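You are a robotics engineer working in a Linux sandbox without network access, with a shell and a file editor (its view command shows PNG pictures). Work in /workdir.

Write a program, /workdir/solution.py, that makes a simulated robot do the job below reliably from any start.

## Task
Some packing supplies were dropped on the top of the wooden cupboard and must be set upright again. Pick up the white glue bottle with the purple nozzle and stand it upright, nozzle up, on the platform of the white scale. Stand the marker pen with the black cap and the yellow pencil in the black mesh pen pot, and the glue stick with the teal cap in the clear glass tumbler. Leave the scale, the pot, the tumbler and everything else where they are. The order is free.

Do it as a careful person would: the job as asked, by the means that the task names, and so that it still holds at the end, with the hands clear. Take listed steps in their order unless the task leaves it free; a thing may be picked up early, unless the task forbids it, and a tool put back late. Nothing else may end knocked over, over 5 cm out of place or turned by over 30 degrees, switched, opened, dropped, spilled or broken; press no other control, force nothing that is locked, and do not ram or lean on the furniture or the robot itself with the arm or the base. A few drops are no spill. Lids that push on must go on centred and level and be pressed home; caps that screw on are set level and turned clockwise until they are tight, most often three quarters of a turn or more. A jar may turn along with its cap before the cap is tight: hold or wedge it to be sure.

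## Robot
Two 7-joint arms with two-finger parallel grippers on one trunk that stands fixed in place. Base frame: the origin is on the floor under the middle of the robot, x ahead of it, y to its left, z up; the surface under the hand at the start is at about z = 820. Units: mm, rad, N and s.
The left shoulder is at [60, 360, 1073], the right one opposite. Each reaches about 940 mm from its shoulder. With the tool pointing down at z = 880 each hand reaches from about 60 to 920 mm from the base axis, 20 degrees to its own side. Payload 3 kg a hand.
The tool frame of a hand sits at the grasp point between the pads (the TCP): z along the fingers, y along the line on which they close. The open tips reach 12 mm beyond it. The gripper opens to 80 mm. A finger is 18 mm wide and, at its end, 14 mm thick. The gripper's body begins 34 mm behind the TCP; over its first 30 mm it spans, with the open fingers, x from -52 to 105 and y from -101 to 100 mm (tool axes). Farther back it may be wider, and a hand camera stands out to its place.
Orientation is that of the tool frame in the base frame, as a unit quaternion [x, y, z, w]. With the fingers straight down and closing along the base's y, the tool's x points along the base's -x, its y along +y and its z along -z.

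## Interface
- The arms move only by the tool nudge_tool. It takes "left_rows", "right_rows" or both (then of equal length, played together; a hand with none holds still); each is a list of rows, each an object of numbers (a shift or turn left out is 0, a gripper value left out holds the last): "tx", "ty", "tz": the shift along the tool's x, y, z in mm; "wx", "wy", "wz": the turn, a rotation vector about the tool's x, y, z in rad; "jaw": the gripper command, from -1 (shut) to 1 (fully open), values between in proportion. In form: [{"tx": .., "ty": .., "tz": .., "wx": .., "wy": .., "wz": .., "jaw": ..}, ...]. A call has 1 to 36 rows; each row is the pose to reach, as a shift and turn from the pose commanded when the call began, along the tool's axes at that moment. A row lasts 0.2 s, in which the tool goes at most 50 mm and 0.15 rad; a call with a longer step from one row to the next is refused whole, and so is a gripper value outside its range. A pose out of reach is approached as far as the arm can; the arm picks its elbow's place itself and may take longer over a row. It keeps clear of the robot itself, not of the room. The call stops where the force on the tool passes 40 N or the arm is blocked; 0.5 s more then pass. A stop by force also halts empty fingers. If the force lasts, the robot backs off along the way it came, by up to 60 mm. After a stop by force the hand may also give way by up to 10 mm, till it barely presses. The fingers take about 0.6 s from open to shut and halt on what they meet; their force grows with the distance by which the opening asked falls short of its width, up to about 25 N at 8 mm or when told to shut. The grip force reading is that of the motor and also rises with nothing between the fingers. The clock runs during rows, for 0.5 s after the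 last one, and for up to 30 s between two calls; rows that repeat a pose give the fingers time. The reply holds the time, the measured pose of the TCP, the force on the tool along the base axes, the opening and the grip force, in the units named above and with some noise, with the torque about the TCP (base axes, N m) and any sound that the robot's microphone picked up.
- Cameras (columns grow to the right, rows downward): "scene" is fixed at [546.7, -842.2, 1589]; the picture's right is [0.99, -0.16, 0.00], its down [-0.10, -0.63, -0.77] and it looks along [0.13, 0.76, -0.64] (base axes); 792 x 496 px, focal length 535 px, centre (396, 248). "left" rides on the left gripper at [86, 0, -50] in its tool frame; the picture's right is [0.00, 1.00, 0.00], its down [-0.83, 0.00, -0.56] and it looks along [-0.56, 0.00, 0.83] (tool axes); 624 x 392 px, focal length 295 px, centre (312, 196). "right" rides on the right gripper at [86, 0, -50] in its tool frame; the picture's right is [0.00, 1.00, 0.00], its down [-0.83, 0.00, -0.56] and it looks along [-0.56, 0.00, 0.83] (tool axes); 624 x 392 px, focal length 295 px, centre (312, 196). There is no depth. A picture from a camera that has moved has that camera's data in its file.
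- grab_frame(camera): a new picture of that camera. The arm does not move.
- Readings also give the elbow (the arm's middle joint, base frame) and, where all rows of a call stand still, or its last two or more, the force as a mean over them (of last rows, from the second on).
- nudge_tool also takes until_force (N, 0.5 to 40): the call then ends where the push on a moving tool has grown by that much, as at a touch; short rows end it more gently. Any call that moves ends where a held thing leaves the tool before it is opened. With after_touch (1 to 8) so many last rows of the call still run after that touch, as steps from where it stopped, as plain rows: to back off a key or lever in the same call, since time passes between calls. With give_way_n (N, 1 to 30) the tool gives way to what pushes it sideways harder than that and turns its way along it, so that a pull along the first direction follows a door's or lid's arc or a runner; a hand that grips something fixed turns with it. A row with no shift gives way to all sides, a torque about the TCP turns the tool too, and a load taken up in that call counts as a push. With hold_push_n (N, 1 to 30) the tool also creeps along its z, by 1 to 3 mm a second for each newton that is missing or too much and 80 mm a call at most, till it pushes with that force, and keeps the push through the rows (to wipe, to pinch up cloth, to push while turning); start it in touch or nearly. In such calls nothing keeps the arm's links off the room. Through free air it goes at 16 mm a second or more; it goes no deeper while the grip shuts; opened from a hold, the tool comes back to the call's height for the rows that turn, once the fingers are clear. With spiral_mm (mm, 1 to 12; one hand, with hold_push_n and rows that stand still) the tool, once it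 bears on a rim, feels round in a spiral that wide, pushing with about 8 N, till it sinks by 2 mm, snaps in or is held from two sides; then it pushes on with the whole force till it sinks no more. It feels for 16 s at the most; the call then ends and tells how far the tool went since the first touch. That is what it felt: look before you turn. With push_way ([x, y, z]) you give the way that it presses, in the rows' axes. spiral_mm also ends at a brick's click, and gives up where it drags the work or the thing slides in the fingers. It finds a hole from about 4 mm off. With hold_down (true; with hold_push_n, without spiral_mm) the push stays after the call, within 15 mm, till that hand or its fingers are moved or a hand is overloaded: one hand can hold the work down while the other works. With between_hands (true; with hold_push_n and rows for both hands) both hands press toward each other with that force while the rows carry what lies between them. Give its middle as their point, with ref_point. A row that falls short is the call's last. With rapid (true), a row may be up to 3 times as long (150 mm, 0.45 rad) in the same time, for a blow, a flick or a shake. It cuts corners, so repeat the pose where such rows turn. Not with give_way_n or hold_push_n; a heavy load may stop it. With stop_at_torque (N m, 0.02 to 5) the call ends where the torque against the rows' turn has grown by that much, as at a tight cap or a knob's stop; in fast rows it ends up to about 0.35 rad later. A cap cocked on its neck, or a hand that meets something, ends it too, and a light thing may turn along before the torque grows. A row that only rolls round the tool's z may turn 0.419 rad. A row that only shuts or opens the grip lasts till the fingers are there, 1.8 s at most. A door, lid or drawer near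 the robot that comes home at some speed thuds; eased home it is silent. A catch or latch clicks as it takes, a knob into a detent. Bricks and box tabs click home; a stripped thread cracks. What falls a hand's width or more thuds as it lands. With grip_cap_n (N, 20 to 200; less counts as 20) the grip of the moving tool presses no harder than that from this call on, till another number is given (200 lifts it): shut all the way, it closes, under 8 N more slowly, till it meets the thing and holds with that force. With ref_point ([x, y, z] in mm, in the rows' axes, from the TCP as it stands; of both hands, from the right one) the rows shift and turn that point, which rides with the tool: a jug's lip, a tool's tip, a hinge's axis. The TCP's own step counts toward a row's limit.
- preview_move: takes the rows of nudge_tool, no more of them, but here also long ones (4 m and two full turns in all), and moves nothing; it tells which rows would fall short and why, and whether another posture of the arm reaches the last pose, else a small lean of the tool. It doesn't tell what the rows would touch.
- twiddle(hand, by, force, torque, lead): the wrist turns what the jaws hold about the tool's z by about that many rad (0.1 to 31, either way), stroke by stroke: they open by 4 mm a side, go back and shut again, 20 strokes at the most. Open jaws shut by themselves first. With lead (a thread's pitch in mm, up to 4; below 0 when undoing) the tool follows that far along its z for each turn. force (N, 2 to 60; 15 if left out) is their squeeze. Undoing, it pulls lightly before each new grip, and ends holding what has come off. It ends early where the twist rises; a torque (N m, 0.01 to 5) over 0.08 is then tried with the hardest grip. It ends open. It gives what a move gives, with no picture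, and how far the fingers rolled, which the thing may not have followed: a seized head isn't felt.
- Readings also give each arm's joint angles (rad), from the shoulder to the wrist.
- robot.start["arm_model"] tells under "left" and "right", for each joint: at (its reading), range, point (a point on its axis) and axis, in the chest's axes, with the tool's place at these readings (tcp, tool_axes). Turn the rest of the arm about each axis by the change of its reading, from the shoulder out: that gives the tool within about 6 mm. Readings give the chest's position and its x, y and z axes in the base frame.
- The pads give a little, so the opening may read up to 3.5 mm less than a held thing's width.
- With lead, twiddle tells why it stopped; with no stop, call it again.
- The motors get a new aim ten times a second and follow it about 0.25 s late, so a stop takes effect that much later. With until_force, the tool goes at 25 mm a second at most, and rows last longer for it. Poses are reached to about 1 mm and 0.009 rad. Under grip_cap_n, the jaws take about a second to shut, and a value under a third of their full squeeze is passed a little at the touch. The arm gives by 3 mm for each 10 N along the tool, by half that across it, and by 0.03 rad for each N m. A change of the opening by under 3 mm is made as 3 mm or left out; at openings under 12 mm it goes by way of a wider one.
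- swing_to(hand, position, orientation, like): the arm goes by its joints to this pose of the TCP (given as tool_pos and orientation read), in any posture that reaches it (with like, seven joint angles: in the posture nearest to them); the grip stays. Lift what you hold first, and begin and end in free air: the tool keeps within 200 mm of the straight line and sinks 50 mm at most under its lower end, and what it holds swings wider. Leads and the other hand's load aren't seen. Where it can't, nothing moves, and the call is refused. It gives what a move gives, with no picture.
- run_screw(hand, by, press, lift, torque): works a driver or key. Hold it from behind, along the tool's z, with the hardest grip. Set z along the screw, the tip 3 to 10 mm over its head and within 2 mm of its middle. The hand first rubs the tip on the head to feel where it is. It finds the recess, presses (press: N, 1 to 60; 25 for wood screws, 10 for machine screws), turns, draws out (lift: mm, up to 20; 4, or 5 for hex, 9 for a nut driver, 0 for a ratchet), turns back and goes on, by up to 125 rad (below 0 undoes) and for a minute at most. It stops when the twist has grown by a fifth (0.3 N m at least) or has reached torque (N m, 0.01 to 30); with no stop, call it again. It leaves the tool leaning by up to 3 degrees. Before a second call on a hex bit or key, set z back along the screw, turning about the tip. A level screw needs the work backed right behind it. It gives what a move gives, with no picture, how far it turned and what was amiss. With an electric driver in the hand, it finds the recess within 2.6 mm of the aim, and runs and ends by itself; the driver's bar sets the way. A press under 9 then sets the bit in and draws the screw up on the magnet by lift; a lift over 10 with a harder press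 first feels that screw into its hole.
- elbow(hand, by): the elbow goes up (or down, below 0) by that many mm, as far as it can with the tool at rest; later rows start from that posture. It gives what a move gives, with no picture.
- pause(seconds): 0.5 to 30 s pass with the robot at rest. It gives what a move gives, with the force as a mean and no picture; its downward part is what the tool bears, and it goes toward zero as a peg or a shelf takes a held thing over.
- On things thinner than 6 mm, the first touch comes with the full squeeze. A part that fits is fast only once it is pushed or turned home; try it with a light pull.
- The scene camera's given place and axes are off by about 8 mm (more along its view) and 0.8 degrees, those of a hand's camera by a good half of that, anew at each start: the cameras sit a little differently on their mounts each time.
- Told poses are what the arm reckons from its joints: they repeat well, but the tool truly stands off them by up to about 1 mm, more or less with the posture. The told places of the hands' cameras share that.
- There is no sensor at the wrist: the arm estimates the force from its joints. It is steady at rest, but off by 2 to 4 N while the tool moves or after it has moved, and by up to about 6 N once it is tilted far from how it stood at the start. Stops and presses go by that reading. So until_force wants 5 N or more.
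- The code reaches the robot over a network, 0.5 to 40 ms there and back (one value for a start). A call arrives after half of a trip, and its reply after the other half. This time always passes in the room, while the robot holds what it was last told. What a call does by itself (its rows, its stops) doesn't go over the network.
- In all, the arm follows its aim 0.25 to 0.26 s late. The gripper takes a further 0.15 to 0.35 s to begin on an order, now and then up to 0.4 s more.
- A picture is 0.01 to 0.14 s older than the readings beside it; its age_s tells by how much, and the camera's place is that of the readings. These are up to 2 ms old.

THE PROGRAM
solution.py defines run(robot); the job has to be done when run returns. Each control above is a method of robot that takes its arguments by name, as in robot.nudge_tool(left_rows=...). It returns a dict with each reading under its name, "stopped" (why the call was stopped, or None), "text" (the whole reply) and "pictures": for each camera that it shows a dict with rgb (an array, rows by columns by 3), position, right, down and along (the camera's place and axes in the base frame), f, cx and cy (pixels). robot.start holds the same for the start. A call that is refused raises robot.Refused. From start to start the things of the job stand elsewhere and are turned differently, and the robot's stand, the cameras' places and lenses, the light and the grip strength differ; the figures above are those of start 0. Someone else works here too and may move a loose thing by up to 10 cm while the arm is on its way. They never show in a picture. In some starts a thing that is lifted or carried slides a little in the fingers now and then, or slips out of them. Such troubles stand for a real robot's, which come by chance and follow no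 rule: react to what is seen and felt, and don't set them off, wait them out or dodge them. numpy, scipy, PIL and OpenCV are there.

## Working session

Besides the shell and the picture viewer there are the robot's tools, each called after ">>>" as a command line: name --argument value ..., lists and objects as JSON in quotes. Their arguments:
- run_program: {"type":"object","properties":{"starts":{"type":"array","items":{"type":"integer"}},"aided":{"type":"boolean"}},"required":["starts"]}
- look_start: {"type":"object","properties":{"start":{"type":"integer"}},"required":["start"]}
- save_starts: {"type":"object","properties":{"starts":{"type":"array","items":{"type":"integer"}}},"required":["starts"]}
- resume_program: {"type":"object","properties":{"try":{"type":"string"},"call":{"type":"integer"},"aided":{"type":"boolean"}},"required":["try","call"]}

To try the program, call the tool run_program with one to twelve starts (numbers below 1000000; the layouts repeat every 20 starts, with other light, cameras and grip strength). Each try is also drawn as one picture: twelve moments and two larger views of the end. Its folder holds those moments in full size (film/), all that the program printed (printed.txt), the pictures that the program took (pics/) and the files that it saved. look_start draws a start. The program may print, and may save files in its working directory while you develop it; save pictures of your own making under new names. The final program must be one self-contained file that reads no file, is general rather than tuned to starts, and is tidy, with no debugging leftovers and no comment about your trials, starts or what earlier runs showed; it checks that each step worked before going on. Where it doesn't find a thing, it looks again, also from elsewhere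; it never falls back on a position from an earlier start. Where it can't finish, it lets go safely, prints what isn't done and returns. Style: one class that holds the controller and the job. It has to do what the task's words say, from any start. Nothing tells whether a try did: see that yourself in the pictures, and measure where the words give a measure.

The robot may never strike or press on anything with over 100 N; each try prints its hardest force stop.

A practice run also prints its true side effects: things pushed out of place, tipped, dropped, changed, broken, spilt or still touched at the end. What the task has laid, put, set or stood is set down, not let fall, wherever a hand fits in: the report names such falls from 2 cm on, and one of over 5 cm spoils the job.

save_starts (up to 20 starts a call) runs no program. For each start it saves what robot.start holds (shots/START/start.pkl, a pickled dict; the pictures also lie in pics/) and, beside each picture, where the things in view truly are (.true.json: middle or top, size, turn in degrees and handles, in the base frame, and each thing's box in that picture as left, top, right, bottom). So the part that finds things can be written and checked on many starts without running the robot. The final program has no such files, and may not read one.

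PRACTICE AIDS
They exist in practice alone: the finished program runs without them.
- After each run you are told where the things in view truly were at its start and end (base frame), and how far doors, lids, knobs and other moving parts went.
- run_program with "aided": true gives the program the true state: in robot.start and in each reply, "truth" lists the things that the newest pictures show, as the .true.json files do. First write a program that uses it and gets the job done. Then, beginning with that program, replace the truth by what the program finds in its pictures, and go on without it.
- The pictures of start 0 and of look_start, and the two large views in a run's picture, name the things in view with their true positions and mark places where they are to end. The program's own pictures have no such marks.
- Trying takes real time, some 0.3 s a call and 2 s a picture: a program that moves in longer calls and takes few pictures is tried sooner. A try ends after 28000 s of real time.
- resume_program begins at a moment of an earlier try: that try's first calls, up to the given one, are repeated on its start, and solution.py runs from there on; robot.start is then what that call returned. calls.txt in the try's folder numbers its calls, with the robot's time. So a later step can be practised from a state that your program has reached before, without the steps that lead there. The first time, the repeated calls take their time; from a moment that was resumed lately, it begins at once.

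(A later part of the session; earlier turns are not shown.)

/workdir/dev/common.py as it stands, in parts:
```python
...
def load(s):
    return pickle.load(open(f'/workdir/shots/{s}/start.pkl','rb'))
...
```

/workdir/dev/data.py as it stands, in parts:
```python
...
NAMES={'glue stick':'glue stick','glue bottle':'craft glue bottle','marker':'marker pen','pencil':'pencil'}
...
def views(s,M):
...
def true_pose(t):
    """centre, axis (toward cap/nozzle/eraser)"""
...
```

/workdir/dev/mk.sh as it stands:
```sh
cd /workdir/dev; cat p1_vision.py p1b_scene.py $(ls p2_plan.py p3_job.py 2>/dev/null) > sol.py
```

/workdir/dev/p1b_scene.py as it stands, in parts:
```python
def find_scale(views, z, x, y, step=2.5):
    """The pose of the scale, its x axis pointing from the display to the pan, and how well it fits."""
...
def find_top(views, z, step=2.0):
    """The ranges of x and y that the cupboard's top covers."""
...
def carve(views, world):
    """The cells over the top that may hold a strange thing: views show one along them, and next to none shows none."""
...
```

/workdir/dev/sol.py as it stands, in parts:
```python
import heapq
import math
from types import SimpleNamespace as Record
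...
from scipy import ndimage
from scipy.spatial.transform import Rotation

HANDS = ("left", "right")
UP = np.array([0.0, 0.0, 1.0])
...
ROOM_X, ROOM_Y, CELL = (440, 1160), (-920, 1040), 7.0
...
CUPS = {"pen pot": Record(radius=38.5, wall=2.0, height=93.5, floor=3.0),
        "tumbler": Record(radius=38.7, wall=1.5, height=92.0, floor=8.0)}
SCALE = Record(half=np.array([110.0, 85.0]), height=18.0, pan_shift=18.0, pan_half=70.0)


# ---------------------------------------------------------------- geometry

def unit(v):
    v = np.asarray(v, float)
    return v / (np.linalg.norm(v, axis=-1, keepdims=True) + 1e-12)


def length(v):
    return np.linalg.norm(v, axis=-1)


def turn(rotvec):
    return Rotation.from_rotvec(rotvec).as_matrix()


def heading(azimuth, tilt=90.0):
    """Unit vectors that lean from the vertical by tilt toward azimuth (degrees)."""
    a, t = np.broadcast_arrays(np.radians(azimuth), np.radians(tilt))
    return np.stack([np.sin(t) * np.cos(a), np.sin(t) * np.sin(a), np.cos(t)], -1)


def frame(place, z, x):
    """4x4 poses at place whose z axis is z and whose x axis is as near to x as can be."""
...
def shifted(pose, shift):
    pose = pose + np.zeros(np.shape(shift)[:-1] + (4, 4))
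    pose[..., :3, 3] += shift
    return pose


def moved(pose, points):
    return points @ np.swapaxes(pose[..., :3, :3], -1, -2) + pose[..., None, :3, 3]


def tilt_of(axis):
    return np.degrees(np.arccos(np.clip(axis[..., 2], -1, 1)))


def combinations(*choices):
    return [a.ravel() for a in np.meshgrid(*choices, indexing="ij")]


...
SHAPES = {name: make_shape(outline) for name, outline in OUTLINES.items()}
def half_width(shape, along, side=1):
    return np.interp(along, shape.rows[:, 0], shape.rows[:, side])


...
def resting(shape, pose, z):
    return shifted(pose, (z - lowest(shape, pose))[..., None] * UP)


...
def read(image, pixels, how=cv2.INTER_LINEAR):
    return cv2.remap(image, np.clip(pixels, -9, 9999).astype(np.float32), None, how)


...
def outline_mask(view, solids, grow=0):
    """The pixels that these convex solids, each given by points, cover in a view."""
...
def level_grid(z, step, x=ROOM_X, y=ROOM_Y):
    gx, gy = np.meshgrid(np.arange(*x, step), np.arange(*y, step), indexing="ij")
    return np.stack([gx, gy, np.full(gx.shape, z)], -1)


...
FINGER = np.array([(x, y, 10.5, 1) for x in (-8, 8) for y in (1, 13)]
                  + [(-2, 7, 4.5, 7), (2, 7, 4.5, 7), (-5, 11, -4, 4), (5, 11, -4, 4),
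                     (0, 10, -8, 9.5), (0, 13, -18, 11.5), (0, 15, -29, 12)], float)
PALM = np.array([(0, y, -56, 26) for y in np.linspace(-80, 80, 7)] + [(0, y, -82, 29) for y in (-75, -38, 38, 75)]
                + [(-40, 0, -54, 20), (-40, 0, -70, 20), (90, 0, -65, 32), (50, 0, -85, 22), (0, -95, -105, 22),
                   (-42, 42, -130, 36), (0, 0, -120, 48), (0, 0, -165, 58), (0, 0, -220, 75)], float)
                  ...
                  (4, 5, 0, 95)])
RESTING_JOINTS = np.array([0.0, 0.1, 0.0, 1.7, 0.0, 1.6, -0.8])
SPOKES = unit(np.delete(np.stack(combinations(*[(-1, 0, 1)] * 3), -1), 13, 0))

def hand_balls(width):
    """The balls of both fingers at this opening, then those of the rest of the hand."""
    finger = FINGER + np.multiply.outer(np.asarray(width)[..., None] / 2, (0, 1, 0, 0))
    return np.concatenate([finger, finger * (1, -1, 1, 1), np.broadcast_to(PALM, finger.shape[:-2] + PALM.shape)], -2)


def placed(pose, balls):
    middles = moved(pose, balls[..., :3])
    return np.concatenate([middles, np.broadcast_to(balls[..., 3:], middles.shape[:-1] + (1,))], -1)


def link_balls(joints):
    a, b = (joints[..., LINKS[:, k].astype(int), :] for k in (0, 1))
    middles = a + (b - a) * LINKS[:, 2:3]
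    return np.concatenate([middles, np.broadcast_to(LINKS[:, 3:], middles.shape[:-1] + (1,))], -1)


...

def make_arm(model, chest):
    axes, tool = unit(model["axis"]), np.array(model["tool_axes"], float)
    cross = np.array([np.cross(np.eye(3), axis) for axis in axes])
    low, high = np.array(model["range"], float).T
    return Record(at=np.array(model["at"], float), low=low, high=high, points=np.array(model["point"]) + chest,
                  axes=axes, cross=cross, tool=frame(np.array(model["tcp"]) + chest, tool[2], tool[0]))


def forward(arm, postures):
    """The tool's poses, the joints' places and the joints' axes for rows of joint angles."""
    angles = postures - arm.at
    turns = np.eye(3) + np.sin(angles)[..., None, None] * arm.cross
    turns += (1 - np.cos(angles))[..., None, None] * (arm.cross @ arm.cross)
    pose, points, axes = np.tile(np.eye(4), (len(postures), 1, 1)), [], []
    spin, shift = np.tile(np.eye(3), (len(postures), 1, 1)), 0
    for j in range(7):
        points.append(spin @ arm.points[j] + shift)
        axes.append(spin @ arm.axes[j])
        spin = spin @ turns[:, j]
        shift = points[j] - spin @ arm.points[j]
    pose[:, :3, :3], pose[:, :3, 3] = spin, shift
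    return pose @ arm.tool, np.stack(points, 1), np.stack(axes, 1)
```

View /workdir/view/a.png

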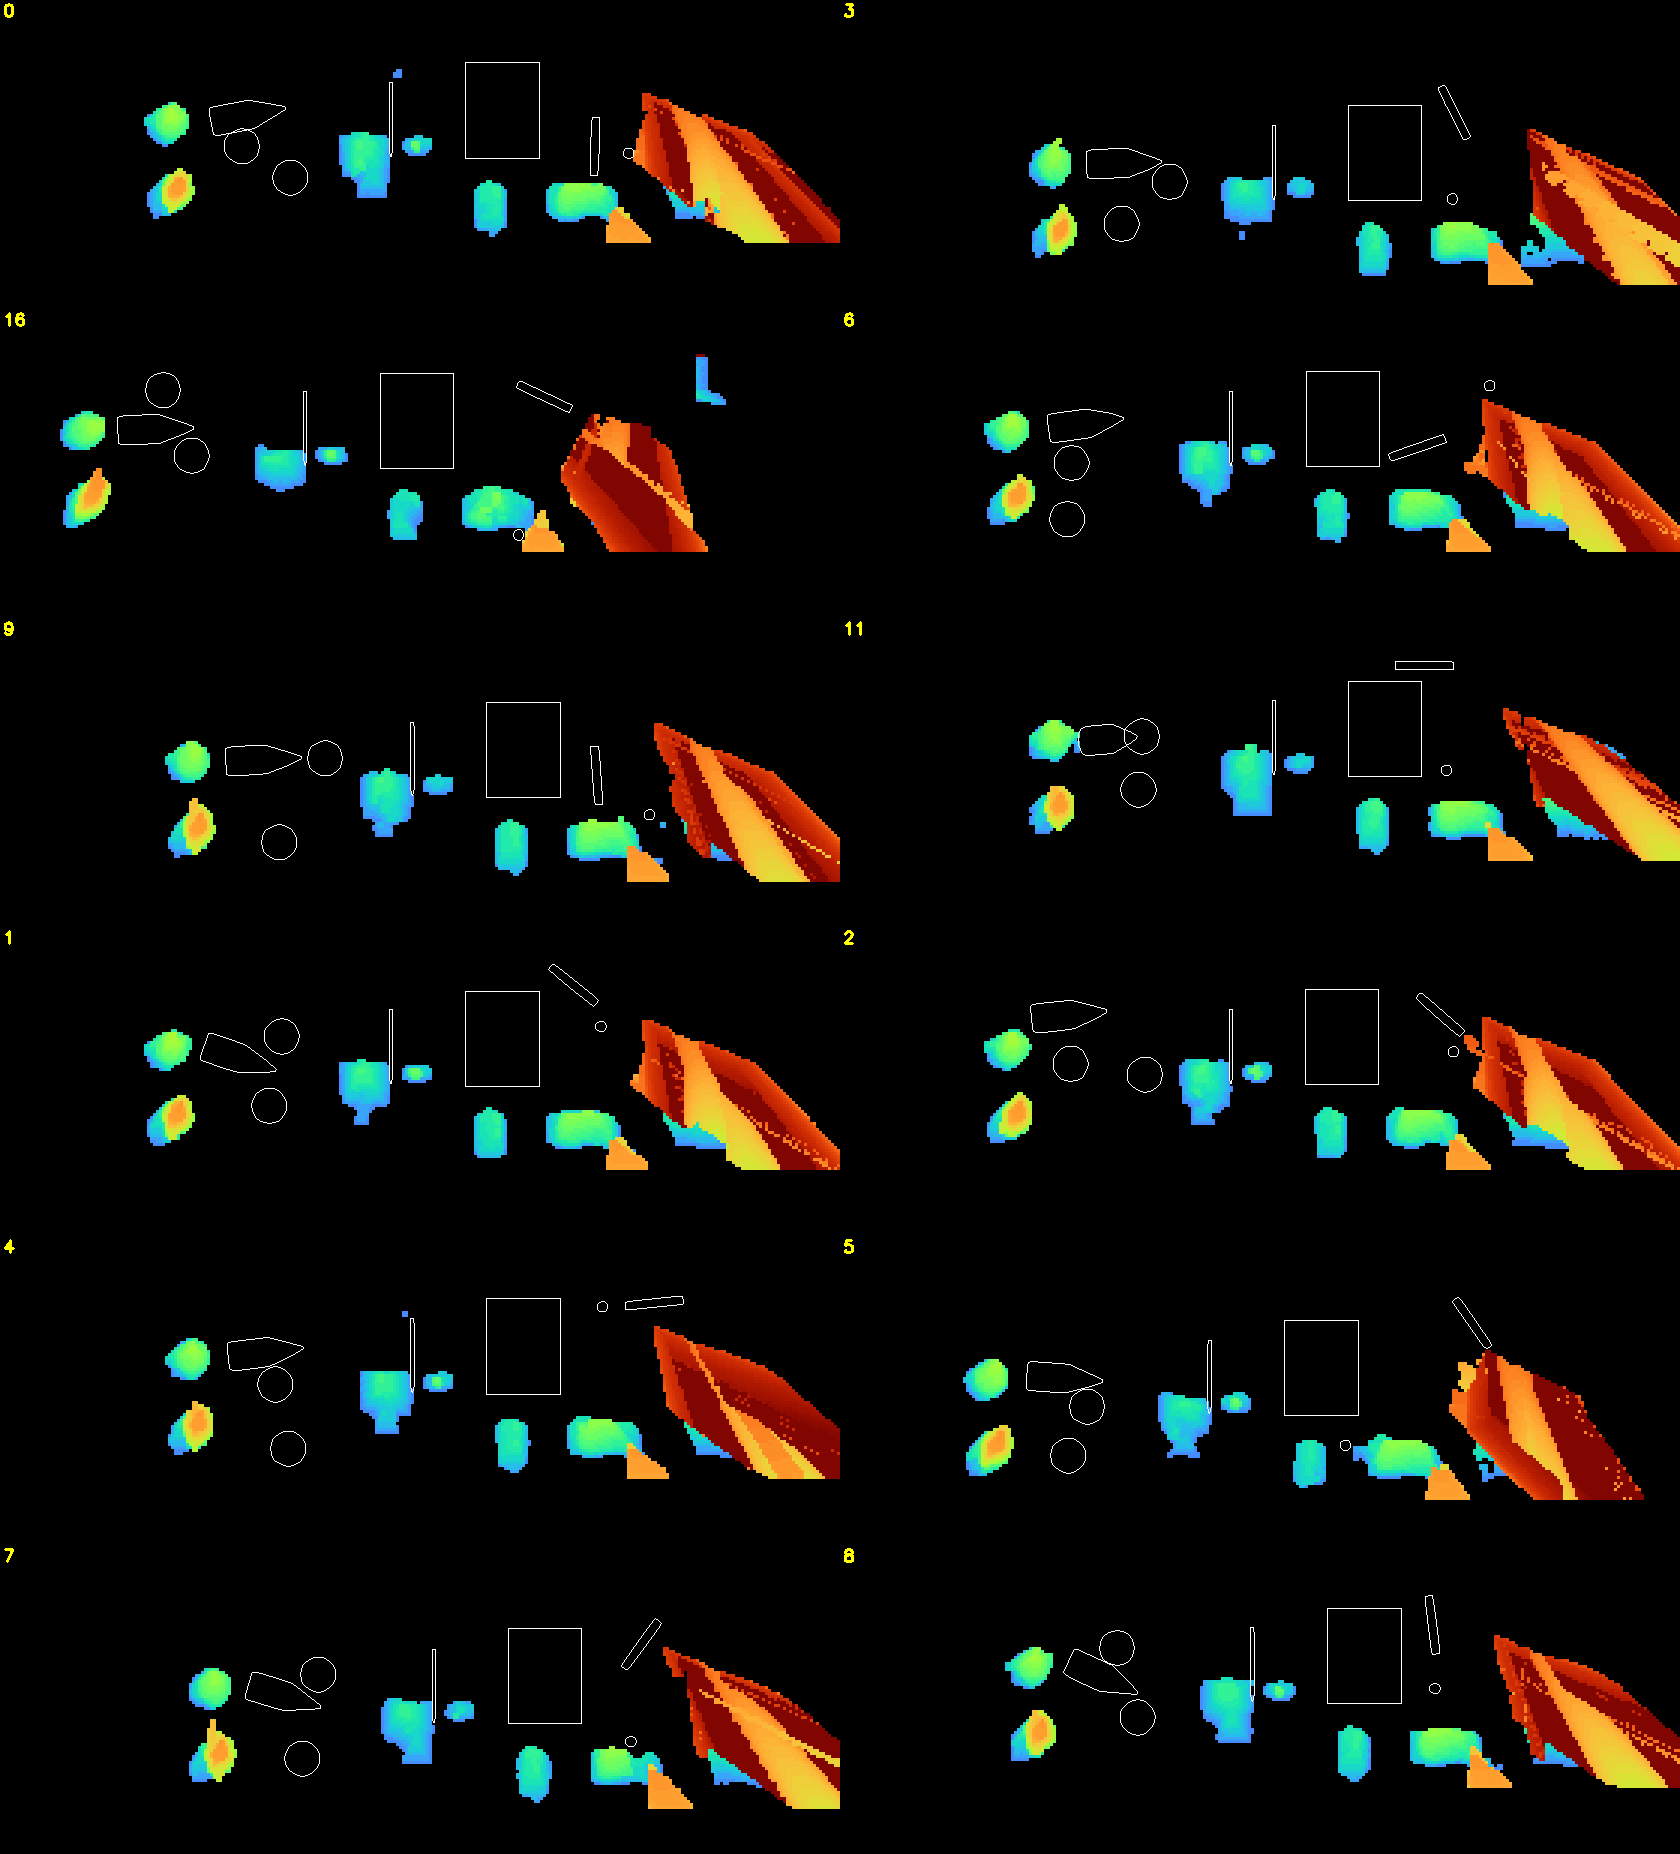

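```bash
cd /workdir/dev
python - <<'EOF'
s=open('p2_plan.py').read()
s+='''

def jacobian(tools, points, axes):
    return np.swapaxes(np.concatenate([np.cross(axes, tools[:, None, :3, 3] - points) / 300, axes], -1), 1, 2)


def solve(arm, goals, postures, steps=30, relax=True):
    """Postures near the given ones that put the tool at the goals, and which of them do.

    With relax the spare freedom takes the joints away from their stops; else they move as little as they can."""
    for step in range(steps + 1):
        tools, points, axes = forward(arm, postures)
        spin = Rotation.from_matrix(goals[:, :3, :3] @ np.swapaxes(tools[:, :3, :3], 1, 2)).as_rotvec()
        miss = np.hstack([(goals - tools)[:, :3, 3] / 300, spin])
        if step == steps:
            return postures, length(miss) < 0.004
        slope, drift = jacobian(tools, points, axes), np.zeros_like(postures)
        if relax and step < steps - 4:
            drift = 0.1 * JOINT_CARE * (RESTING_JOINTS - postures) + 0.5 * (
                np.maximum(arm.low + 0.7 - postures, 0) - np.maximum(postures - arm.high + 0.7, 0))
        miss = miss * np.minimum(1, 0.6 / (length(miss) + 1e-9))[:, None] - (slope @ drift[..., None])[..., 0]
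        pull = np.linalg.solve(slope @ np.swapaxes(slope, 1, 2) + 0.002 * np.eye(6), miss[..., None])
        postures = np.clip(postures + drift + (pull * slope).sum(1), arm.low + 0.05, arm.high - 0.05)


def strain(arm, postures):
    """The cost of postures; it grows near the joints' stops and where the arm loses a direction of motion."""
    slope = jacobian(*forward(arm, postures))
    mobility = np.sqrt(np.abs(np.linalg.eigvalsh(slope @ np.swapaxes(slope, 1, 2))[:, 0]))
    margin = np.minimum(postures - arm.low, arm.high - postures)
    cost = (np.maximum(0.55 - margin, 0) ** 2).sum(1) * 30 + np.maximum(0.25 - mobility, 0) ** 2 * 150
    cost += 0.2 * (JOINT_CARE * (postures - RESTING_JOINTS) ** 2).sum(1)
    return np.where((margin.min(1) > 0.17) & (mobility > 0.06) & (postures[:, 3] > 0.6), cost, np.inf)


def reach_cost(arm, tools):
    """A quick guess at how hard these poses are to reach."""
    far = length(tools[..., :3, 3] - WRIST * tools[..., :3, 2] - arm.points[0])
    tilt = tilt_of(-tools[..., :3, 2])
    return np.where((far < 795) & (tilt < 97), np.maximum(far - 690, 0) ** 2 / 2500 + (tilt / 70) ** 4, np.inf)


def best_postures(world, hand, tools):
    """For each pose of the tool the best posture found and its cost."""
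    arm, now = world.arms[hand], world.postures[hand]
    seeds = np.vstack([SEEDS, now])
    postures, fits = solve(arm, np.repeat(tools, len(seeds), 0), np.tile(seeds, (len(tools), 1)))
    cost = np.full(len(postures), np.inf)
    gap = clearance(world, link_balls(forward(arm, postures[fits])[1]))
    cost[fits] = strain(arm, postures[fits]) + tightness(gap) + 0.25 * length(postures[fits] - now)
    best = cost.reshape(-1, len(seeds)).argmin(1) + len(seeds) * np.arange(len(tools))
    return postures[best], cost[best]


# ---------------------------------------------------------------- keeping clear

def thing_gap(shape, pose, points):
    """About how far points lie outside a shape."""
    x, y, along = np.moveaxis((points - pose[:3, 3]) @ pose[:3, :3], -1, 0)
    radius = np.hypot(x, y) + 1e-6
    skin_at = radius / (np.hypot(x / half_width(shape, along), y / half_width(shape, along, 2)) + 1e-9)
    side, end = radius - np.minimum(skin_at, half_width(shape, along)), np.abs(along) - shape.half
    return np.minimum(np.maximum(side, end), 0) + np.hypot(np.maximum(side, 0), np.maximum(end, 0))


def clearance(world, balls, touching=False):
    """How far each set of balls stays from everything. Those marked as touching may touch the top or the scale."""
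    points, radius = balls[..., :3], balls[..., 3]
    x, y, height = points[..., 0], points[..., 1], points[..., 2] - world.z
    cells = [(x - ROOM_X[0]) / CELL, (y - ROOM_Y[0]) / CELL, height / CELL - 0.5]
    gap = ndimage.map_coordinates(world.clutter, cells, order=1, mode="nearest")
    gap = np.hypot(gap, np.maximum(ROOM_X[0] - x, 0) + np.maximum(height - world.clutter.shape[2] * CELL, 0)) - CELL
    gap = np.minimum(gap, np.minimum(world.x[1] + 4 - x, np.minimum(y - world.y[0], world.y[1] - y) + 200))
    support = np.maximum(height, world.x[0] - 40 - x)
    for name, pose in world.poses.items():
        if name in SHAPES:
            gap = np.minimum(gap, thing_gap(SHAPES[name], pose, points))
        elif name in CUPS:
            ring = np.hypot(x - pose[0, 3], y - pose[1, 3]) - CUPS[name].radius
            gap = np.minimum(gap, np.hypot(ring, np.maximum(height - CUPS[name].height, 0)) - 2)
        else:
            beside = np.abs((points - pose[:3, 3]) @ pose[:3, :2]) - SCALE.half
            support = np.minimum(support, np.maximum(beside.max(-1), height - SCALE.height))
    if world.other is not None and gap.size:
        apart = cdist(points.reshape(-1, 3), world.other[:, :3]) - world.other[:, 3]
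        gap = np.minimum(gap, apart.min(1).reshape(gap.shape) - 15)
    support = np.where(touching & (support - radius > -0.8), np.inf, support)
    return (np.minimum(gap, support) - radius).min(-1)


def tightness(gap):
    """The cost of passing things by that gap."""
    return np.where(gap > 1, 8 * np.exp(-np.abs(gap) / 5) + 2 * np.exp(-np.abs(gap) / 25), np.inf)


def without(world, name):
    return Record(**{**vars(world), "poses": {n: pose for n, pose in world.poses.items() if n != name}})


def swing_is_safe(world, arm, start, end, load, carrying):
    postures = np.linspace(start, end, 6 + int(25 * np.abs(end - start).max()))
    tools, joints, _ = forward(arm, postures)
    balls, path = np.concatenate([placed(tools, load), link_balls(joints)], 1), tools[:, :3, 3]
    gap, gone = clearance(world, balls), np.r_[0, length(np.diff(balls[:, :len(load), :3], axis=0)).mean(1).cumsum()]
    need = np.minimum(np.minimum(gap[0] + 0.1 * gone, gap[-1] + 0.1 * (gone[-1] - gone)) - 3, 35)
    front = min(world.x[0] + 70, path[0, 0] - 10, path[-1, 0] - 10) if carrying else 350
    return ((gap > need).all() and length(path - np.linspace(path[0], path[-1], len(path))).max() < 140
            and path[:, 2].min() > path[[0, -1], 2].min() - 30 and path[:, 0].min() > front)


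def route(world, hand, goal, load, carrying, spread):
    """Postures by which an arm can swing to the goal posture, or None."""
    arm, start, random = world.arms[hand], world.postures[hand], np.random.default_rng(0)
    if swing_is_safe(world, arm, start, goal, load, carrying):
        return [goal]
    nodes = start + (goal - start) * np.clip(random.uniform(-0.2, 1.2, (1500, 1)), 0, 1)
    nodes += random.normal(size=nodes.shape) * random.uniform(0.05, spread, (len(nodes), 1))
    tools, joints, _ = forward(arm, nodes)
    good = clearance(world, np.concatenate([placed(tools, load), link_balls(joints)], 1)) > 40
    good &= (np.minimum(nodes - arm.low, arm.high - nodes).min(1) > 0.2) & (nodes[:, 3] > 0.6)
    good &= tools[:, 0, 3] > (world.x[0] + 70 if carrying else 400)
    good &= tools[:, 2, 3] < world.z + (330 if carrying else 550)
    nodes = np.vstack([start, goal, nodes[good][:120]])
    effort, passed = cdist(nodes, nodes) ** 1.2 + 0.5, {}
    effort[0, 1] = np.inf
    for _ in range(700):
        before, path = dijkstra(effort, indices=0, return_predecessors=True)[1], [1]
        if before[1] < 0:
            return None
        while path[0] != 0:
            path.insert(0, before[path[0]])
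        for a, b in zip(path, path[1:]):
            if (a, b) not in passed:
                passed[a, b] = swing_is_safe(world, arm, nodes[a], nodes[b], load, carrying)
            if not passed[a, b]:
                effort[a, b] = np.inf
                break
        else:
            return list(nodes[path[1:]])
    return None


def vantages(world, hand, wish, targets, load):
    """Postures, best first, from which a hand's camera sees the targets from near the wished place."""
    arm, offsets = world.arms[hand], np.vstack([np.zeros(3)] + [SPOKES * far for far in (50, 110, 190)])
    places = wish + offsets
    sights = targets[:, None] + unit(places - targets[:, None])[..., None, :].swapaxes(0, 1).swapaxes(0, 1)[..., 0, :] * 0
    return sights
'''
a=s.index('def vantages')
s=s[:a]+'''def vantages(world, hand, wish, targets, load):
    """Postures, best first, from which a hand's camera sees the targets from near the wished place."""
    arm, places = world.arms[hand], wish + np.vstack([np.zeros(3)] + [SPOKES * far for far in (50, 110, 190)])
    sights = targets + np.linspace(0.1, 0.9, 17)[:, None, None, None] * (places[:, None] - targets)
    sights = np.concatenate([sights, np.zeros(sights.shape[:-1] + (1,))], -1)
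    hidden = (clearance(world, np.moveaxis(sights, 0, 2)) < 0).mean(1)
    cameras = frame(places[:, None], (targets.mean(0) - places)[:, None], heading(np.arange(5, 360, 30)))
    cameras[..., :3, :3] = cameras[..., :3, :3] @ turn([-0.15, 0, 0])
    tools = (cameras @ np.linalg.inv(arm.camera)).reshape(-1, 4, 4)
    cost = np.repeat(length(places - wish) / 50 + 6 * hidden, cameras.shape[1]) + reach_cost(arm, tools)
    cost += tightness(clearance(world, placed(tools, load)) - 38) + np.where(tools[:, 0, 3] > 400, 0, np.inf)
    order = [k for k in np.argsort(cost)[:90] if np.isfinite(cost[k])]
    if not order:
        return []
    postures, effort = best_postures(world, hand, tools[order])
    effort += cost[order] + 0.5 * length(postures - world.postures[hand])
    return [postures[k] for k in np.argsort(effort)[:4] if np.isfinite(effort[k])]


# ---------------------------------------------------------------- grasps and moves

def make_grasps(name):
    """Ways to hold a thing: the tool's pose in the thing's frame, the width held, the opening and a cost."""
    shape, grasps = SHAPES[name], []
    for along, roll, bite, cost in HOLDS[name]:
        wide, thick = half_width(shape, along), half_width(shape, along, 2)
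        width = 2 * np.hypot(wide * np.cos(np.radians(roll)), thick * np.sin(np.radians(roll)))
        for slant, side, play in zip(*combinations(SLANTS, (1, -1), (7, 13))):
            out, back = heading(roll + 90), heading(roll + 90, slant)
            depth = max(11.5 * (back @ out) + 9 * abs(back[2]) - bite, 0)
            pose = frame(along * UP + depth * out, -back, side * np.cross(heading(roll), back))
            opening = min(width + 2 * play, 80)
            balls = placed(pose, hand_balls([opening, width]))
            gap = thing_gap(shape, np.eye(4), balls[..., :3]) - balls[..., 3]
            if gap[0].min() > 2 and gap[1].min() > -1.5 and width + 2 * play < 84:
                grasps.append(Record(pose=pose, width=width, opening=opening, cost=cost + (play < 10) * 0.7))
    return grasps


def rolled(shape, pose):
    """The poses that a shape can't be told from."""
    angles = np.arange(0, 360, 15 if shape.round else 180)
    if shape.round:
        pose = frame(pose[:3, 3], pose[:3, 2], np.cross(UP, pose[:3, 2]) + (1e-6, 0, 0))
    return pose @ frame(np.zeros(3), UP, heading(angles))


def thing_balls(shape):
    along = np.linspace(-1, 1, 13) * shape.half
    along = np.clip(along, half_width(shape, -shape.half, 2) - shape.half, shape.half - half_width(shape, shape.half, 2))
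    wide, thick = half_width(shape, along), half_width(shape, along, 2)
    return np.vstack([np.stack([side * (wide - thick), 0 * along, along, thick], 1) for side in (1, -1)[shape.round:]])


def lift_way(world, name, pose):
    """The shifts by which a thing best comes free of its neighbours: first a short one, then all the way up."""
    sides = np.vstack([np.zeros(3), 6 * heading(np.arange(0, 360, 45)), 12 * heading(np.arange(0, 360, 45))])
    steps = sides[:, None] + np.array([15, 35, 60, 90])[:, None] * UP
    gap = clearance(world, placed(shifted(pose, steps), thing_balls(SHAPES[name])), True).min(1)
    side = sides[np.argmax(np.minimum(gap, 7) - 0.2 * length(sides))]
    return np.array([side + 15 * UP, side + LIFT * UP])


def rate_strokes(world, hand, name, options, rise):
    """Completes options for taking (rise None) or setting down a thing with their ways in and out and their cost."""
    arm, tools = world.arms[hand], np.array([option.tool for option in options])
    postures, cost = best_postures(world, hand, tools)
    things, back = np.array([option.thing for option in options]), -tools[:, None, :3, 2]
    opened, shut = (hand_balls([getattr(option.grasp, key) for option in options]) for key in ("opening", "width"))
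    if rise is None:
        empty, loaded = back * np.array([[45], [HOVER]]), np.broadcast_to(lift_way(world, name, things[0]), (len(tools), 2, 3))
    else:
        empty = back * np.array([[45], [70]]) + np.array([[0], [55]]) * UP
        loaded = np.broadcast_to(np.array([[15], [rise]]) * UP, (len(tools), 2, 3))
    ends, gap = [], np.inf
    for way, balls in ((empty, opened), (loaded, shut)):
        posture = postures
        for shift in [way[:, 0] * k / 2 for k in (0, 1)] + list(np.linspace(way[:, 0], way[:, 1], 5)):
            posture, fits = solve(arm, shifted(tools, shift), posture, 3, relax=False)
            cost += np.where(fits, 0, np.inf)
            now = clearance(world, placed(shifted(tools, shift), balls), FINGERS)
            gap = np.minimum(gap, np.minimum(now, clearance(world, link_balls(forward(arm, posture)[1]))))
        cost += 0.3 * strain(arm, posture) + 0.5 * tightness(now - 12)
        ends.append(posture)
    cost += tightness(gap)
    for k, option in enumerate(options):
        option.cost, option.empty, option.loaded = option.cost + cost[k], empty[k], loaded[k]
        option.entry = ends[rise is not None][k]


def options_for(world, hand, name, groups, grasps, rise=None, bias=0.0, tries=3, most=400):
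    """For each group of poses of a thing and each grasp: the best way to take it (rise None) or set it down there."""
    world, found = without(world, name), {}
    if not len(groups) or not grasps:
        return found
    tools = groups[:, None] @ np.array([grasp.pose for grasp in grasps])[:, None]
    rough = reach_cost(world.arms[hand], tools) + bias
    openings = np.broadcast_to(np.array([grasp.opening for grasp in grasps])[:, None], rough.shape)
    tips = tools[..., 2, 3] + 11.5 * tools[..., 2, 2] - (openings / 2 + 14) * np.abs(tools[..., 2, 1])
    rough[tips < world.z - 1] = np.inf
    live = np.isfinite(rough)
    rough[live] += tightness(clearance(world, placed(tools[live], hand_balls(openings[live])), FINGERS))
    ranked = np.argsort(rough, -1)[..., :tries]
    picks = sorted((rough[s, g, k] + grasps[g].cost + rank, s, g, k) for (s, g, rank), k in np.ndenumerate(ranked))
    options = [Record(hand=hand, key=(s, g), grasp=grasps[g], thing=groups[s, k], tool=tools[s, g, k],
                      cost=np.broadcast_to(bias, rough.shape)[s, g, k] + 0.5 * grasps[g].cost
                      + (tilt_of(-tools[s, g, k, :3, 2]) / 70) ** 4)
               for cost, s, g, k in picks[:most] if np.isfinite(cost)]
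    if options:
        rate_strokes(world, hand, name, options, rise)
    for option in sorted(options, key=lambda option: -option.cost):
        if np.isfinite(option.cost):
            found[option.key] = option
    return found


def goal_poses(world, name):
    """Poses in which a thing may be let go at its home, their costs, and from how high it has to come down."""
    shape, home = SHAPES[name], world.poses[HOMES[name]]
    if HOMES[name] not in CUPS:
        poses = frame(home[:3, 3] + SCALE.pan_shift * home[:3, 0], UP, heading(np.arange(0, 360, 10)))
        return resting(shape, poses, world.z + SCALE.height), 0.0, SETTING
    cup, pen = CUPS[HOMES[name]], HOMES[name] == "pen pot"
    offsets = np.vstack([np.zeros(3)] + [far * heading(np.arange(0, 360, 60)) for far in ((10, 21) if pen else (10,))])
    which, spin, lean = combinations(range(len(offsets)), np.arange(0, 360, 15), (8, 17) if pen else (0,))
    axes = heading(spin - 90, lean)
    middles = home[:3, 3] + offsets[which] + axes * (shape.half - 0.5 * cup.height)
    poses, rise = resting(shape, frame(middles, axes, heading(spin)), world.z + cup.floor), cup.height + 30
    way = shifted(poses[:, None], np.linspace(0, rise, 12)[:, None] * UP)
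    gap = clearance(without(world, name), placed(way, thing_balls(shape)), True).min(1)
    return poses[gap > 3], 2 * tightness(gap[gap > 3] - 2), rise


def spare_poses(world, name):
    """Groups of poses on the free part of the top where a thing can wait for another grasp."""
    shape, others = SHAPES[name], without(world, name)
    spots = level_grid(world.z + 20, 20, (world.x[0] + 110, world.x[0] + 260), (-260, 261)).reshape(-1, 1, 3)
    room = clearance(others, np.concatenate([spots, np.full((len(spots), 1, 1), 10)], -1), True)
    merit, chosen = np.minimum(room, 110) - 0.15 * np.abs(spots[:, 0, 1]) + 0.1 * spots[:, 0, 0], []
    for _ in range(5):
        chosen.append(spots[merit.argmax(), 0])
        merit[length(spots[:, 0] - chosen[-1]) < 70] = -999
    aims = [] if name == "glue stick" else [(heading(a), heading(a + 90)) for a in range(0, 360, 30)]
    if HOMES[name] != "pen pot":
        aims += [(UP, heading(a)) for a in range(0, 1 if shape.round else 180, 45)]
    poses = resting(shape, np.array([frame(spot, *aim) for spot in chosen for aim in aims]), world.z)
    balls = placed(poses, thing_balls(shape))
    fits = clearance(without(others, "scale"), balls, True) > 15
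    fits &= (clearance(others, balls + (0, 0, 8, 8), True) > 5) & (balls[..., 0].min(1) > world.x[0] + 45)
    return np.array([rolled(shape, pose) for pose in poses[fits]])


def best_of(options, count=None):
    return sorted(options, key=lambda option: option.cost)[:count]


def plan_move(world, name):
    """The next move for a thing as (how to take it, whether it then goes home, how to set it down), or None."""
    poses, bias, rise = goal_poses(world, name)
    takes, ends, plans = {}, {}, []
    for hand in HANDS:
        takes[hand] = options_for(world, hand, name, rolled(SHAPES[name], world.poses[name])[None], GRASPS[name], tries=4)
        ends[hand] = options_for(world, hand, name, poses[None], GRASPS[name], rise, bias, tries=6)
        plans += [(take.cost + ends[hand][key].cost, take, True, ends[hand][key])
                  for key, take in takes[hand].items() if key in ends[hand]]
    if min((plan[0] for plan in plans), default=np.inf) > DETOUR + 5:
        spare = spare_poses(world, name)
        onward = np.full(len(spare), 99.0)
        for hand in HANDS:
            last = best_of(ends[hand].values(), 14)
            for (s, g), take in options_for(world, hand, name, spare, [o.grasp for o in last], tries=2).items():
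                onward[s] = min(onward[s], take.cost + last[g].cost)
        for hand in HANDS:
            first = best_of(takes[hand].values(), 10)
            puts = options_for(world, hand, name, spare, [o.grasp for o in first], SETTING, onward[:, None, None], 2)
            plans += [(first[g].cost + put.cost + DETOUR, first[g], False, put) for (_, g), put in puts.items()]
    return min(plans, key=lambda plan: plan[0], default=None)


GRASPS = {name: make_grasps(name) for name in SHAPES}
'''
s=s.replace('''RESTING_JOINTS = np.array([0.0, 0.1, 0.0, 1.7, 0.0, 1.6, -0.8])
''','''FINGERS = np.arange(2 * len(FINGER) + len(PALM)) < 2 * len(FINGER)
WRIST = 207.0
RESTING_JOINTS = np.array([0.0, -0.3, 0.0, 1.6, 0.0, 1.6, -0.8])
JOINT_CARE = np.array([1.0, 1.0, 1.5, 0.3, 0.7, 0.5, 0.1])
SEEDS = RESTING_JOINTS + np.array([(0, 0, 0, 0, q5, 0, q7) for q5 in (-1, 1) for q7 in (-1.5, 1.5)])
''')
s=s.replace('''def make_arm(model, chest):''','''def make_arm(model, chest, camera):''').replace("axes=axes, cross=cross, tool","axes=axes, cross=cross, camera=camera, tool")
s=s.replace("    pose, points, axes = np.tile(np.eye(4), (len(postures), 1, 1)), [], []\n","    pose, points, axes = np.tile(np.eye(4), (len(postures), 1, 1)), [], []\n")
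open('p2_plan.py','w').write(s)
s=open('p1_vision.py').read()
s=s.replace("import heapq\n","").replace("from scipy.spatial.transform","from scipy.sparse.csgraph import dijkstra\nfrom scipy.spatial.distance import cdist\nfrom scipy.spatial.transform")
s=s.replace('''pan_half=70.0)
''','''pan_half=70.0)
HOMES = {"glue stick": "tumbler", "glue bottle": "scale", "marker": "pen pot", "pencil": "pen pot"}

# Where a thing may be held: place along its axis, roll about it, how far the tips pass the axis, cost.
HOLDS = {
    "glue stick": [(40, 0, 9.5, 0), (33, 0, 9.5, 0), (10, 0, 9.5, 0)],
    "glue bottle": [(along, roll, 10, abs(along + 25) / 25) for along in (-70, -55, -40, -20, 0) for roll in (0, 90)]
                   + [(55, roll, 10, 2) for roll in (0, 45, 90, 135)],
    "marker": [(56, 0, 6.5, 0.6), (46, 0, 6.5, 0.3), (10, 0, 6.5, 0), (-30, 0, 6.5, 0.5)],
    "pencil": [(55, 0, 3.5, 1), (38, 0, 3.5, 0), (0, 0, 3.5, 0), (-40, 0, 3.5, 0.5)],
}
SLANTS = (0, 15, 30, 45, 57, 65, 77, 90, 105, 120)
HOVER, LIFT, SETTING, DETOUR = 110.0, 120.0, 70.0, 5.0
''')
open('p1_vision.py','w').write(s)
EOF
sh mk.sh; cat > t3.py <<'EOF'
import sys,time,sol as M,lib,common,os
from data import *
from scipy import ndimage
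np.set_printoptions(precision=1,suppress=True,linewidth=220)
def world(s):
    f=f'/workdir/dev/world_{s}.pkl'
    if not os.path.exists(f):
        V,T,z,m=views(s,M); x,y=M.find_top(V,z); W=M.Record(z=z,x=x,y=y,poses={},other=None)
        p,sc=M.find_scale(V,z,x,y); W.poses['scale']=p; known=[]
        for n,sh in M.SHAPES.items():
            c,a=true_pose(T[NAMES[n]]); P=M.frame(c,a,np.cross([0,1e-3,1],a))
            if n!='pencil': P=M.resting(sh,P,z)
            else: P[2,3]=z+3.8
            W.poses[n]=P; known.append(M.moved(P,sh.points.reshape(-1,3)))
        for n,c in M.CUPS.items():
            W.poses[n]=M.frame(np.r_[T[n]['centre'][:2],z],M.UP,[1,0,0])
            ring=M.heading(np.arange(0,360,15))*41+np.r_[T[n]['centre'][:2],z]; known.append(np.r_[ring,ring+[0,0,98]])
        known.append(M.moved(p,np.stack(M.combinations([-111,111],[-86,86],[0,19]),-1)))
        for v in V: v.known=M.outline_mask(v,known,3).astype(np.uint8)
        H=M.carve(V,W); o=np.array(T['kitchen scale']['centre'])-[696,250,829]
        g=M.level_grid(z,M.CELL); H[(g[...,0]<720+o[0])&(g[...,1]>300+o[1])]=False   # stand-in for the side view
        W.clutter=(ndimage.distance_transform_edt(~H)*M.CELL).astype(np.float32); pickle.dump(W,open(f,'wb'))
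    W=pickle.load(open(f,'rb')); st=common.load(s)
    W.arms={h:M.make_arm(st['arm_model'][h],np.array(st['chest position']),np.eye(4)) for h in M.HANDS}
    W.postures={h:np.array(st[h+'_joint angles']) for h in M.HANDS}
    return W
def d(o):
    g=o.grasp; return f"s{g.pose[2,3]:.0f} phi{M.tilt_of(-g.pose[:3,2]):.0f} w{g.width:.0f}/{g.opening:.0f}"
def e(o): return f"[t{M.tilt_of(-o.tool[:3,2]):.0f} cam{'v' if o.tool[2,0]<-.05 else '^'} c{o.cost:.1f}]"
if __name__=='__main__':
  for s in map(int,sys.argv[1:]):
    W=world(s)
    for n in (['glue bottle','glue stick'] if s in(10,11,12) else ['glue stick','glue bottle'])+['marker','pencil']:
        line=f'{s:2d} {n[-6:]:6}'; t=time.time()
        for k in range(3):
            p=M.plan_move(W,n)
            if p is None: line+=' NONE'; break
            c,take,home,put=p; line+=f" | {take.hand[0]} {d(take)} {e(take)}->{e(put)}"+('' if home else f' @{put.thing[:2,3].astype(int)} z{put.thing[2,2]:.0f}')
            W.poses[n]=put.thing
            if home: break
        print(line,f'{time.time()-t:.0f}s',flush=True)
EOF
OMP_NUM_THREADS=1 python t3.py 0 3 16; python -c "
import sol as M
print({n:len(g) for n,g in M.GRASPS.items()})"
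```

```text
 0  stick NONE 1s
 0 bottle | r s55 phi45 w28/54 [t45 cam^ c3.8]->[t45 camv c2.6] 1s
 0 marker | l s56 phi57 w18/44 [t33 cam^ c5.2]->[t33 cam^ c11.4] @[ 648 -200] z0 | r s56 phi57 w18/44 [t33 cam^ c2.7]->[t49 camv c5.5] 3s
 0 pencil | r s55 phi77 w8/34 [t13 camv c2.3]->[t69 cam^ c14.6] 1s
 3  stick | l s40 phi30 w24/50 [t30 camv c1.7]->[t30 camv c16.1] @[768 160] z1 | r s40 phi45 w24/38 [t45 camv c2.4]->[t45 camv c12.5] 2s
 3 bottle | r s-40 phi105 w66/80 [t15 cam^ c5.5]->[t15 cam^ c101.3] @[748 -60] z0 | r s-20 phi77 w66/80 [t13 cam^ c2.4]->[t13 cam^ c100.6] @[ 748 -260] z0 | r s-20 phi77 w66/80 [t13 cam^ c1.6]->[t13 cam^ c100.6] @[ 748 -260] z0 4s
 3 marker | l s10 phi77 w18/44 [t13 cam^ c1.6]->[t13 cam^ c10.7] @[748 -60] z0 | r s56 phi65 w18/44 [t25 cam^ c2.5]->[t57 camv c5.9] 4s
 3 pencil | r s38 phi57 w8/34 [t33 cam^ c3.1]->[t49 camv c12.9] 1s
16  stick NONE 1s
16 bottle NONE 2s
16 marker | l s-30 phi105 w18/44 [t15 cam^ c2.2]->[t15 cam^ c12.9] @[648 240] z0 | r s56 phi57 w18/44 [t33 cam^ c3.2]->[t49 camv c5.3] 4s
16 pencil | r s38 phi77 w8/34 [t13 camv c1.7]->[t69 cam^ c14.0] 1s
{'glue stick': 98, 'glue bottle': 132, 'marker': 122, 'pencil': 102}
```

```bash
cd /workdir/dev; cat > t4.py <<'EOF'
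from t3 import *
for a in sys.argv[1:]:
    s,n=a.split(':'); W=world(int(s)); n=[k for k in M.SHAPES if n in k][0]
    poses,bias,rise=M.goal_poses(W,n); print(a,'goals',len(poses),np.min(bias) if len(poses) else None)
    for h in M.HANDS:
        t=M.options_for(W,h,n,M.rolled(M.SHAPES[n],W.poses[n])[None],M.GRASPS[n],tries=4)
        en=M.options_for(W,h,n,poses[None],M.GRASPS[n],rise,bias,tries=6)
        print(' ',h,'take',len(t),[d(o)+e(o) for o in M.best_of(t.values(),4)])
        print(' ',h,'end',len(en),[d(o)+e(o) for o in M.best_of(en.values(),4)])
EOF
python t4.py 0:stick 3:bottle 16:stick 16:bottle; python -c "
import sol as M,numpy as np
for n,G in M.GRASPS.items(): print(n,sorted({(round(g.pose[2,3]),round(float(M.tilt_of(-g.pose[:3,2]))),round(g.width),int(g.pose[2,0]>0)) for g in G if g.cost!=-1 and 'bottle' in n and g.pose[2,3]>-45}))"
```

```text
0:stick goals 168 1.8759527925258517
  left take 0 []
  left end 0 []
  right take 0 []
  right end 9 ['s40 phi0 w24/38[t0 cam^ c9.4]', 's40 phi0 w24/38[t0 cam^ c9.4]', 's40 phi15 w24/38[t15 camv c9.5]', 's40 phi30 w24/38[t30 camv c9.7]']
3:bottle goals 36 0.0
  left take 0 []
  left end 93 ['s55 phi30 w28/54[t30 camv c1.8]', 's55 phi30 w28/54[t30 camv c1.8]', 's55 phi30 w28/54[t30 camv c1.8]', 's55 phi30 w28/54[t30 camv c1.8]']
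  right take 2 ['s-55 phi90 w66/80[t0 cam^ c5.4]', 's-40 phi105 w66/80[t15 cam^ c5.5]']
  right end 0 []
16:stick goals 168 1.7840948171248414
  left take 0 []
  left end 0 []
  right take 0 []
  right end 10 ['s40 phi0 w24/38[t0 cam^ c9.1]', 's40 phi0 w24/38[t0 cam^ c9.1]', 's40 phi30 w24/38[t30 cam^ c9.2]', 's40 phi15 w24/38[t15 cam^ c9.2]']
16:bottle goals 36 0.0
  left take 0 []
  left end 95 ['s55 phi30 w28/54[t30 camv c1.9]', 's55 phi30 w28/54[t30 camv c1.9]', 's55 phi30 w28/54[t30 camv c2.0]', 's55 phi30 w28/54[t30 camv c2.0]']
  right take 1 ['s-55 phi90 w66/80[t0 cam^ c12.4]']
  right end 94 ['s55 phi30 w28/54[t30 camv c1.9]', 's55 phi30 w28/54[t30 camv c1.9]', 's55 phi30 w28/54[t30 camv c1.9]', 's55 phi30 w28/54[t30 camv c1.9]']
glue stick []
glue bottle [(-40, 77, 66, 0), (-40, 90, 66, 0), (-40, 90, 66, 1), (-40, 105, 66, 0), (-40, 105, 66, 1), (-40, 120, 66, 0), (-20, 65, 66, 0), (-20, 77, 66, 0), (-20, 77, 66, 1), (-20, 90, 66, 0), (-20, 90, 66, 1), (-20, 105, 66, 0), (-20, 105, 66, 1), (-20, 120, 66, 0), (0, 65, 42, 0), (0, 65, 66, 0), (0, 77, 66, 0), (0, 77, 66, 1), (0, 90, 66, 0), (0, 90, 66, 1), (0, 105, 66, 1), (55, 30, 28, 0), (55, 30, 28, 1), (55, 45, 28, 0), (55, 45, 28, 1), (55, 57, 28, 0), (55, 57, 28, 1), (55, 65, 28, 0), (55, 65, 28, 1), (55, 77, 28, 0), (55, 77, 28, 1), (55, 90, 28, 0), (55, 90, 28, 1), (55, 105, 28, 1)]
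marker []
pencil []
```

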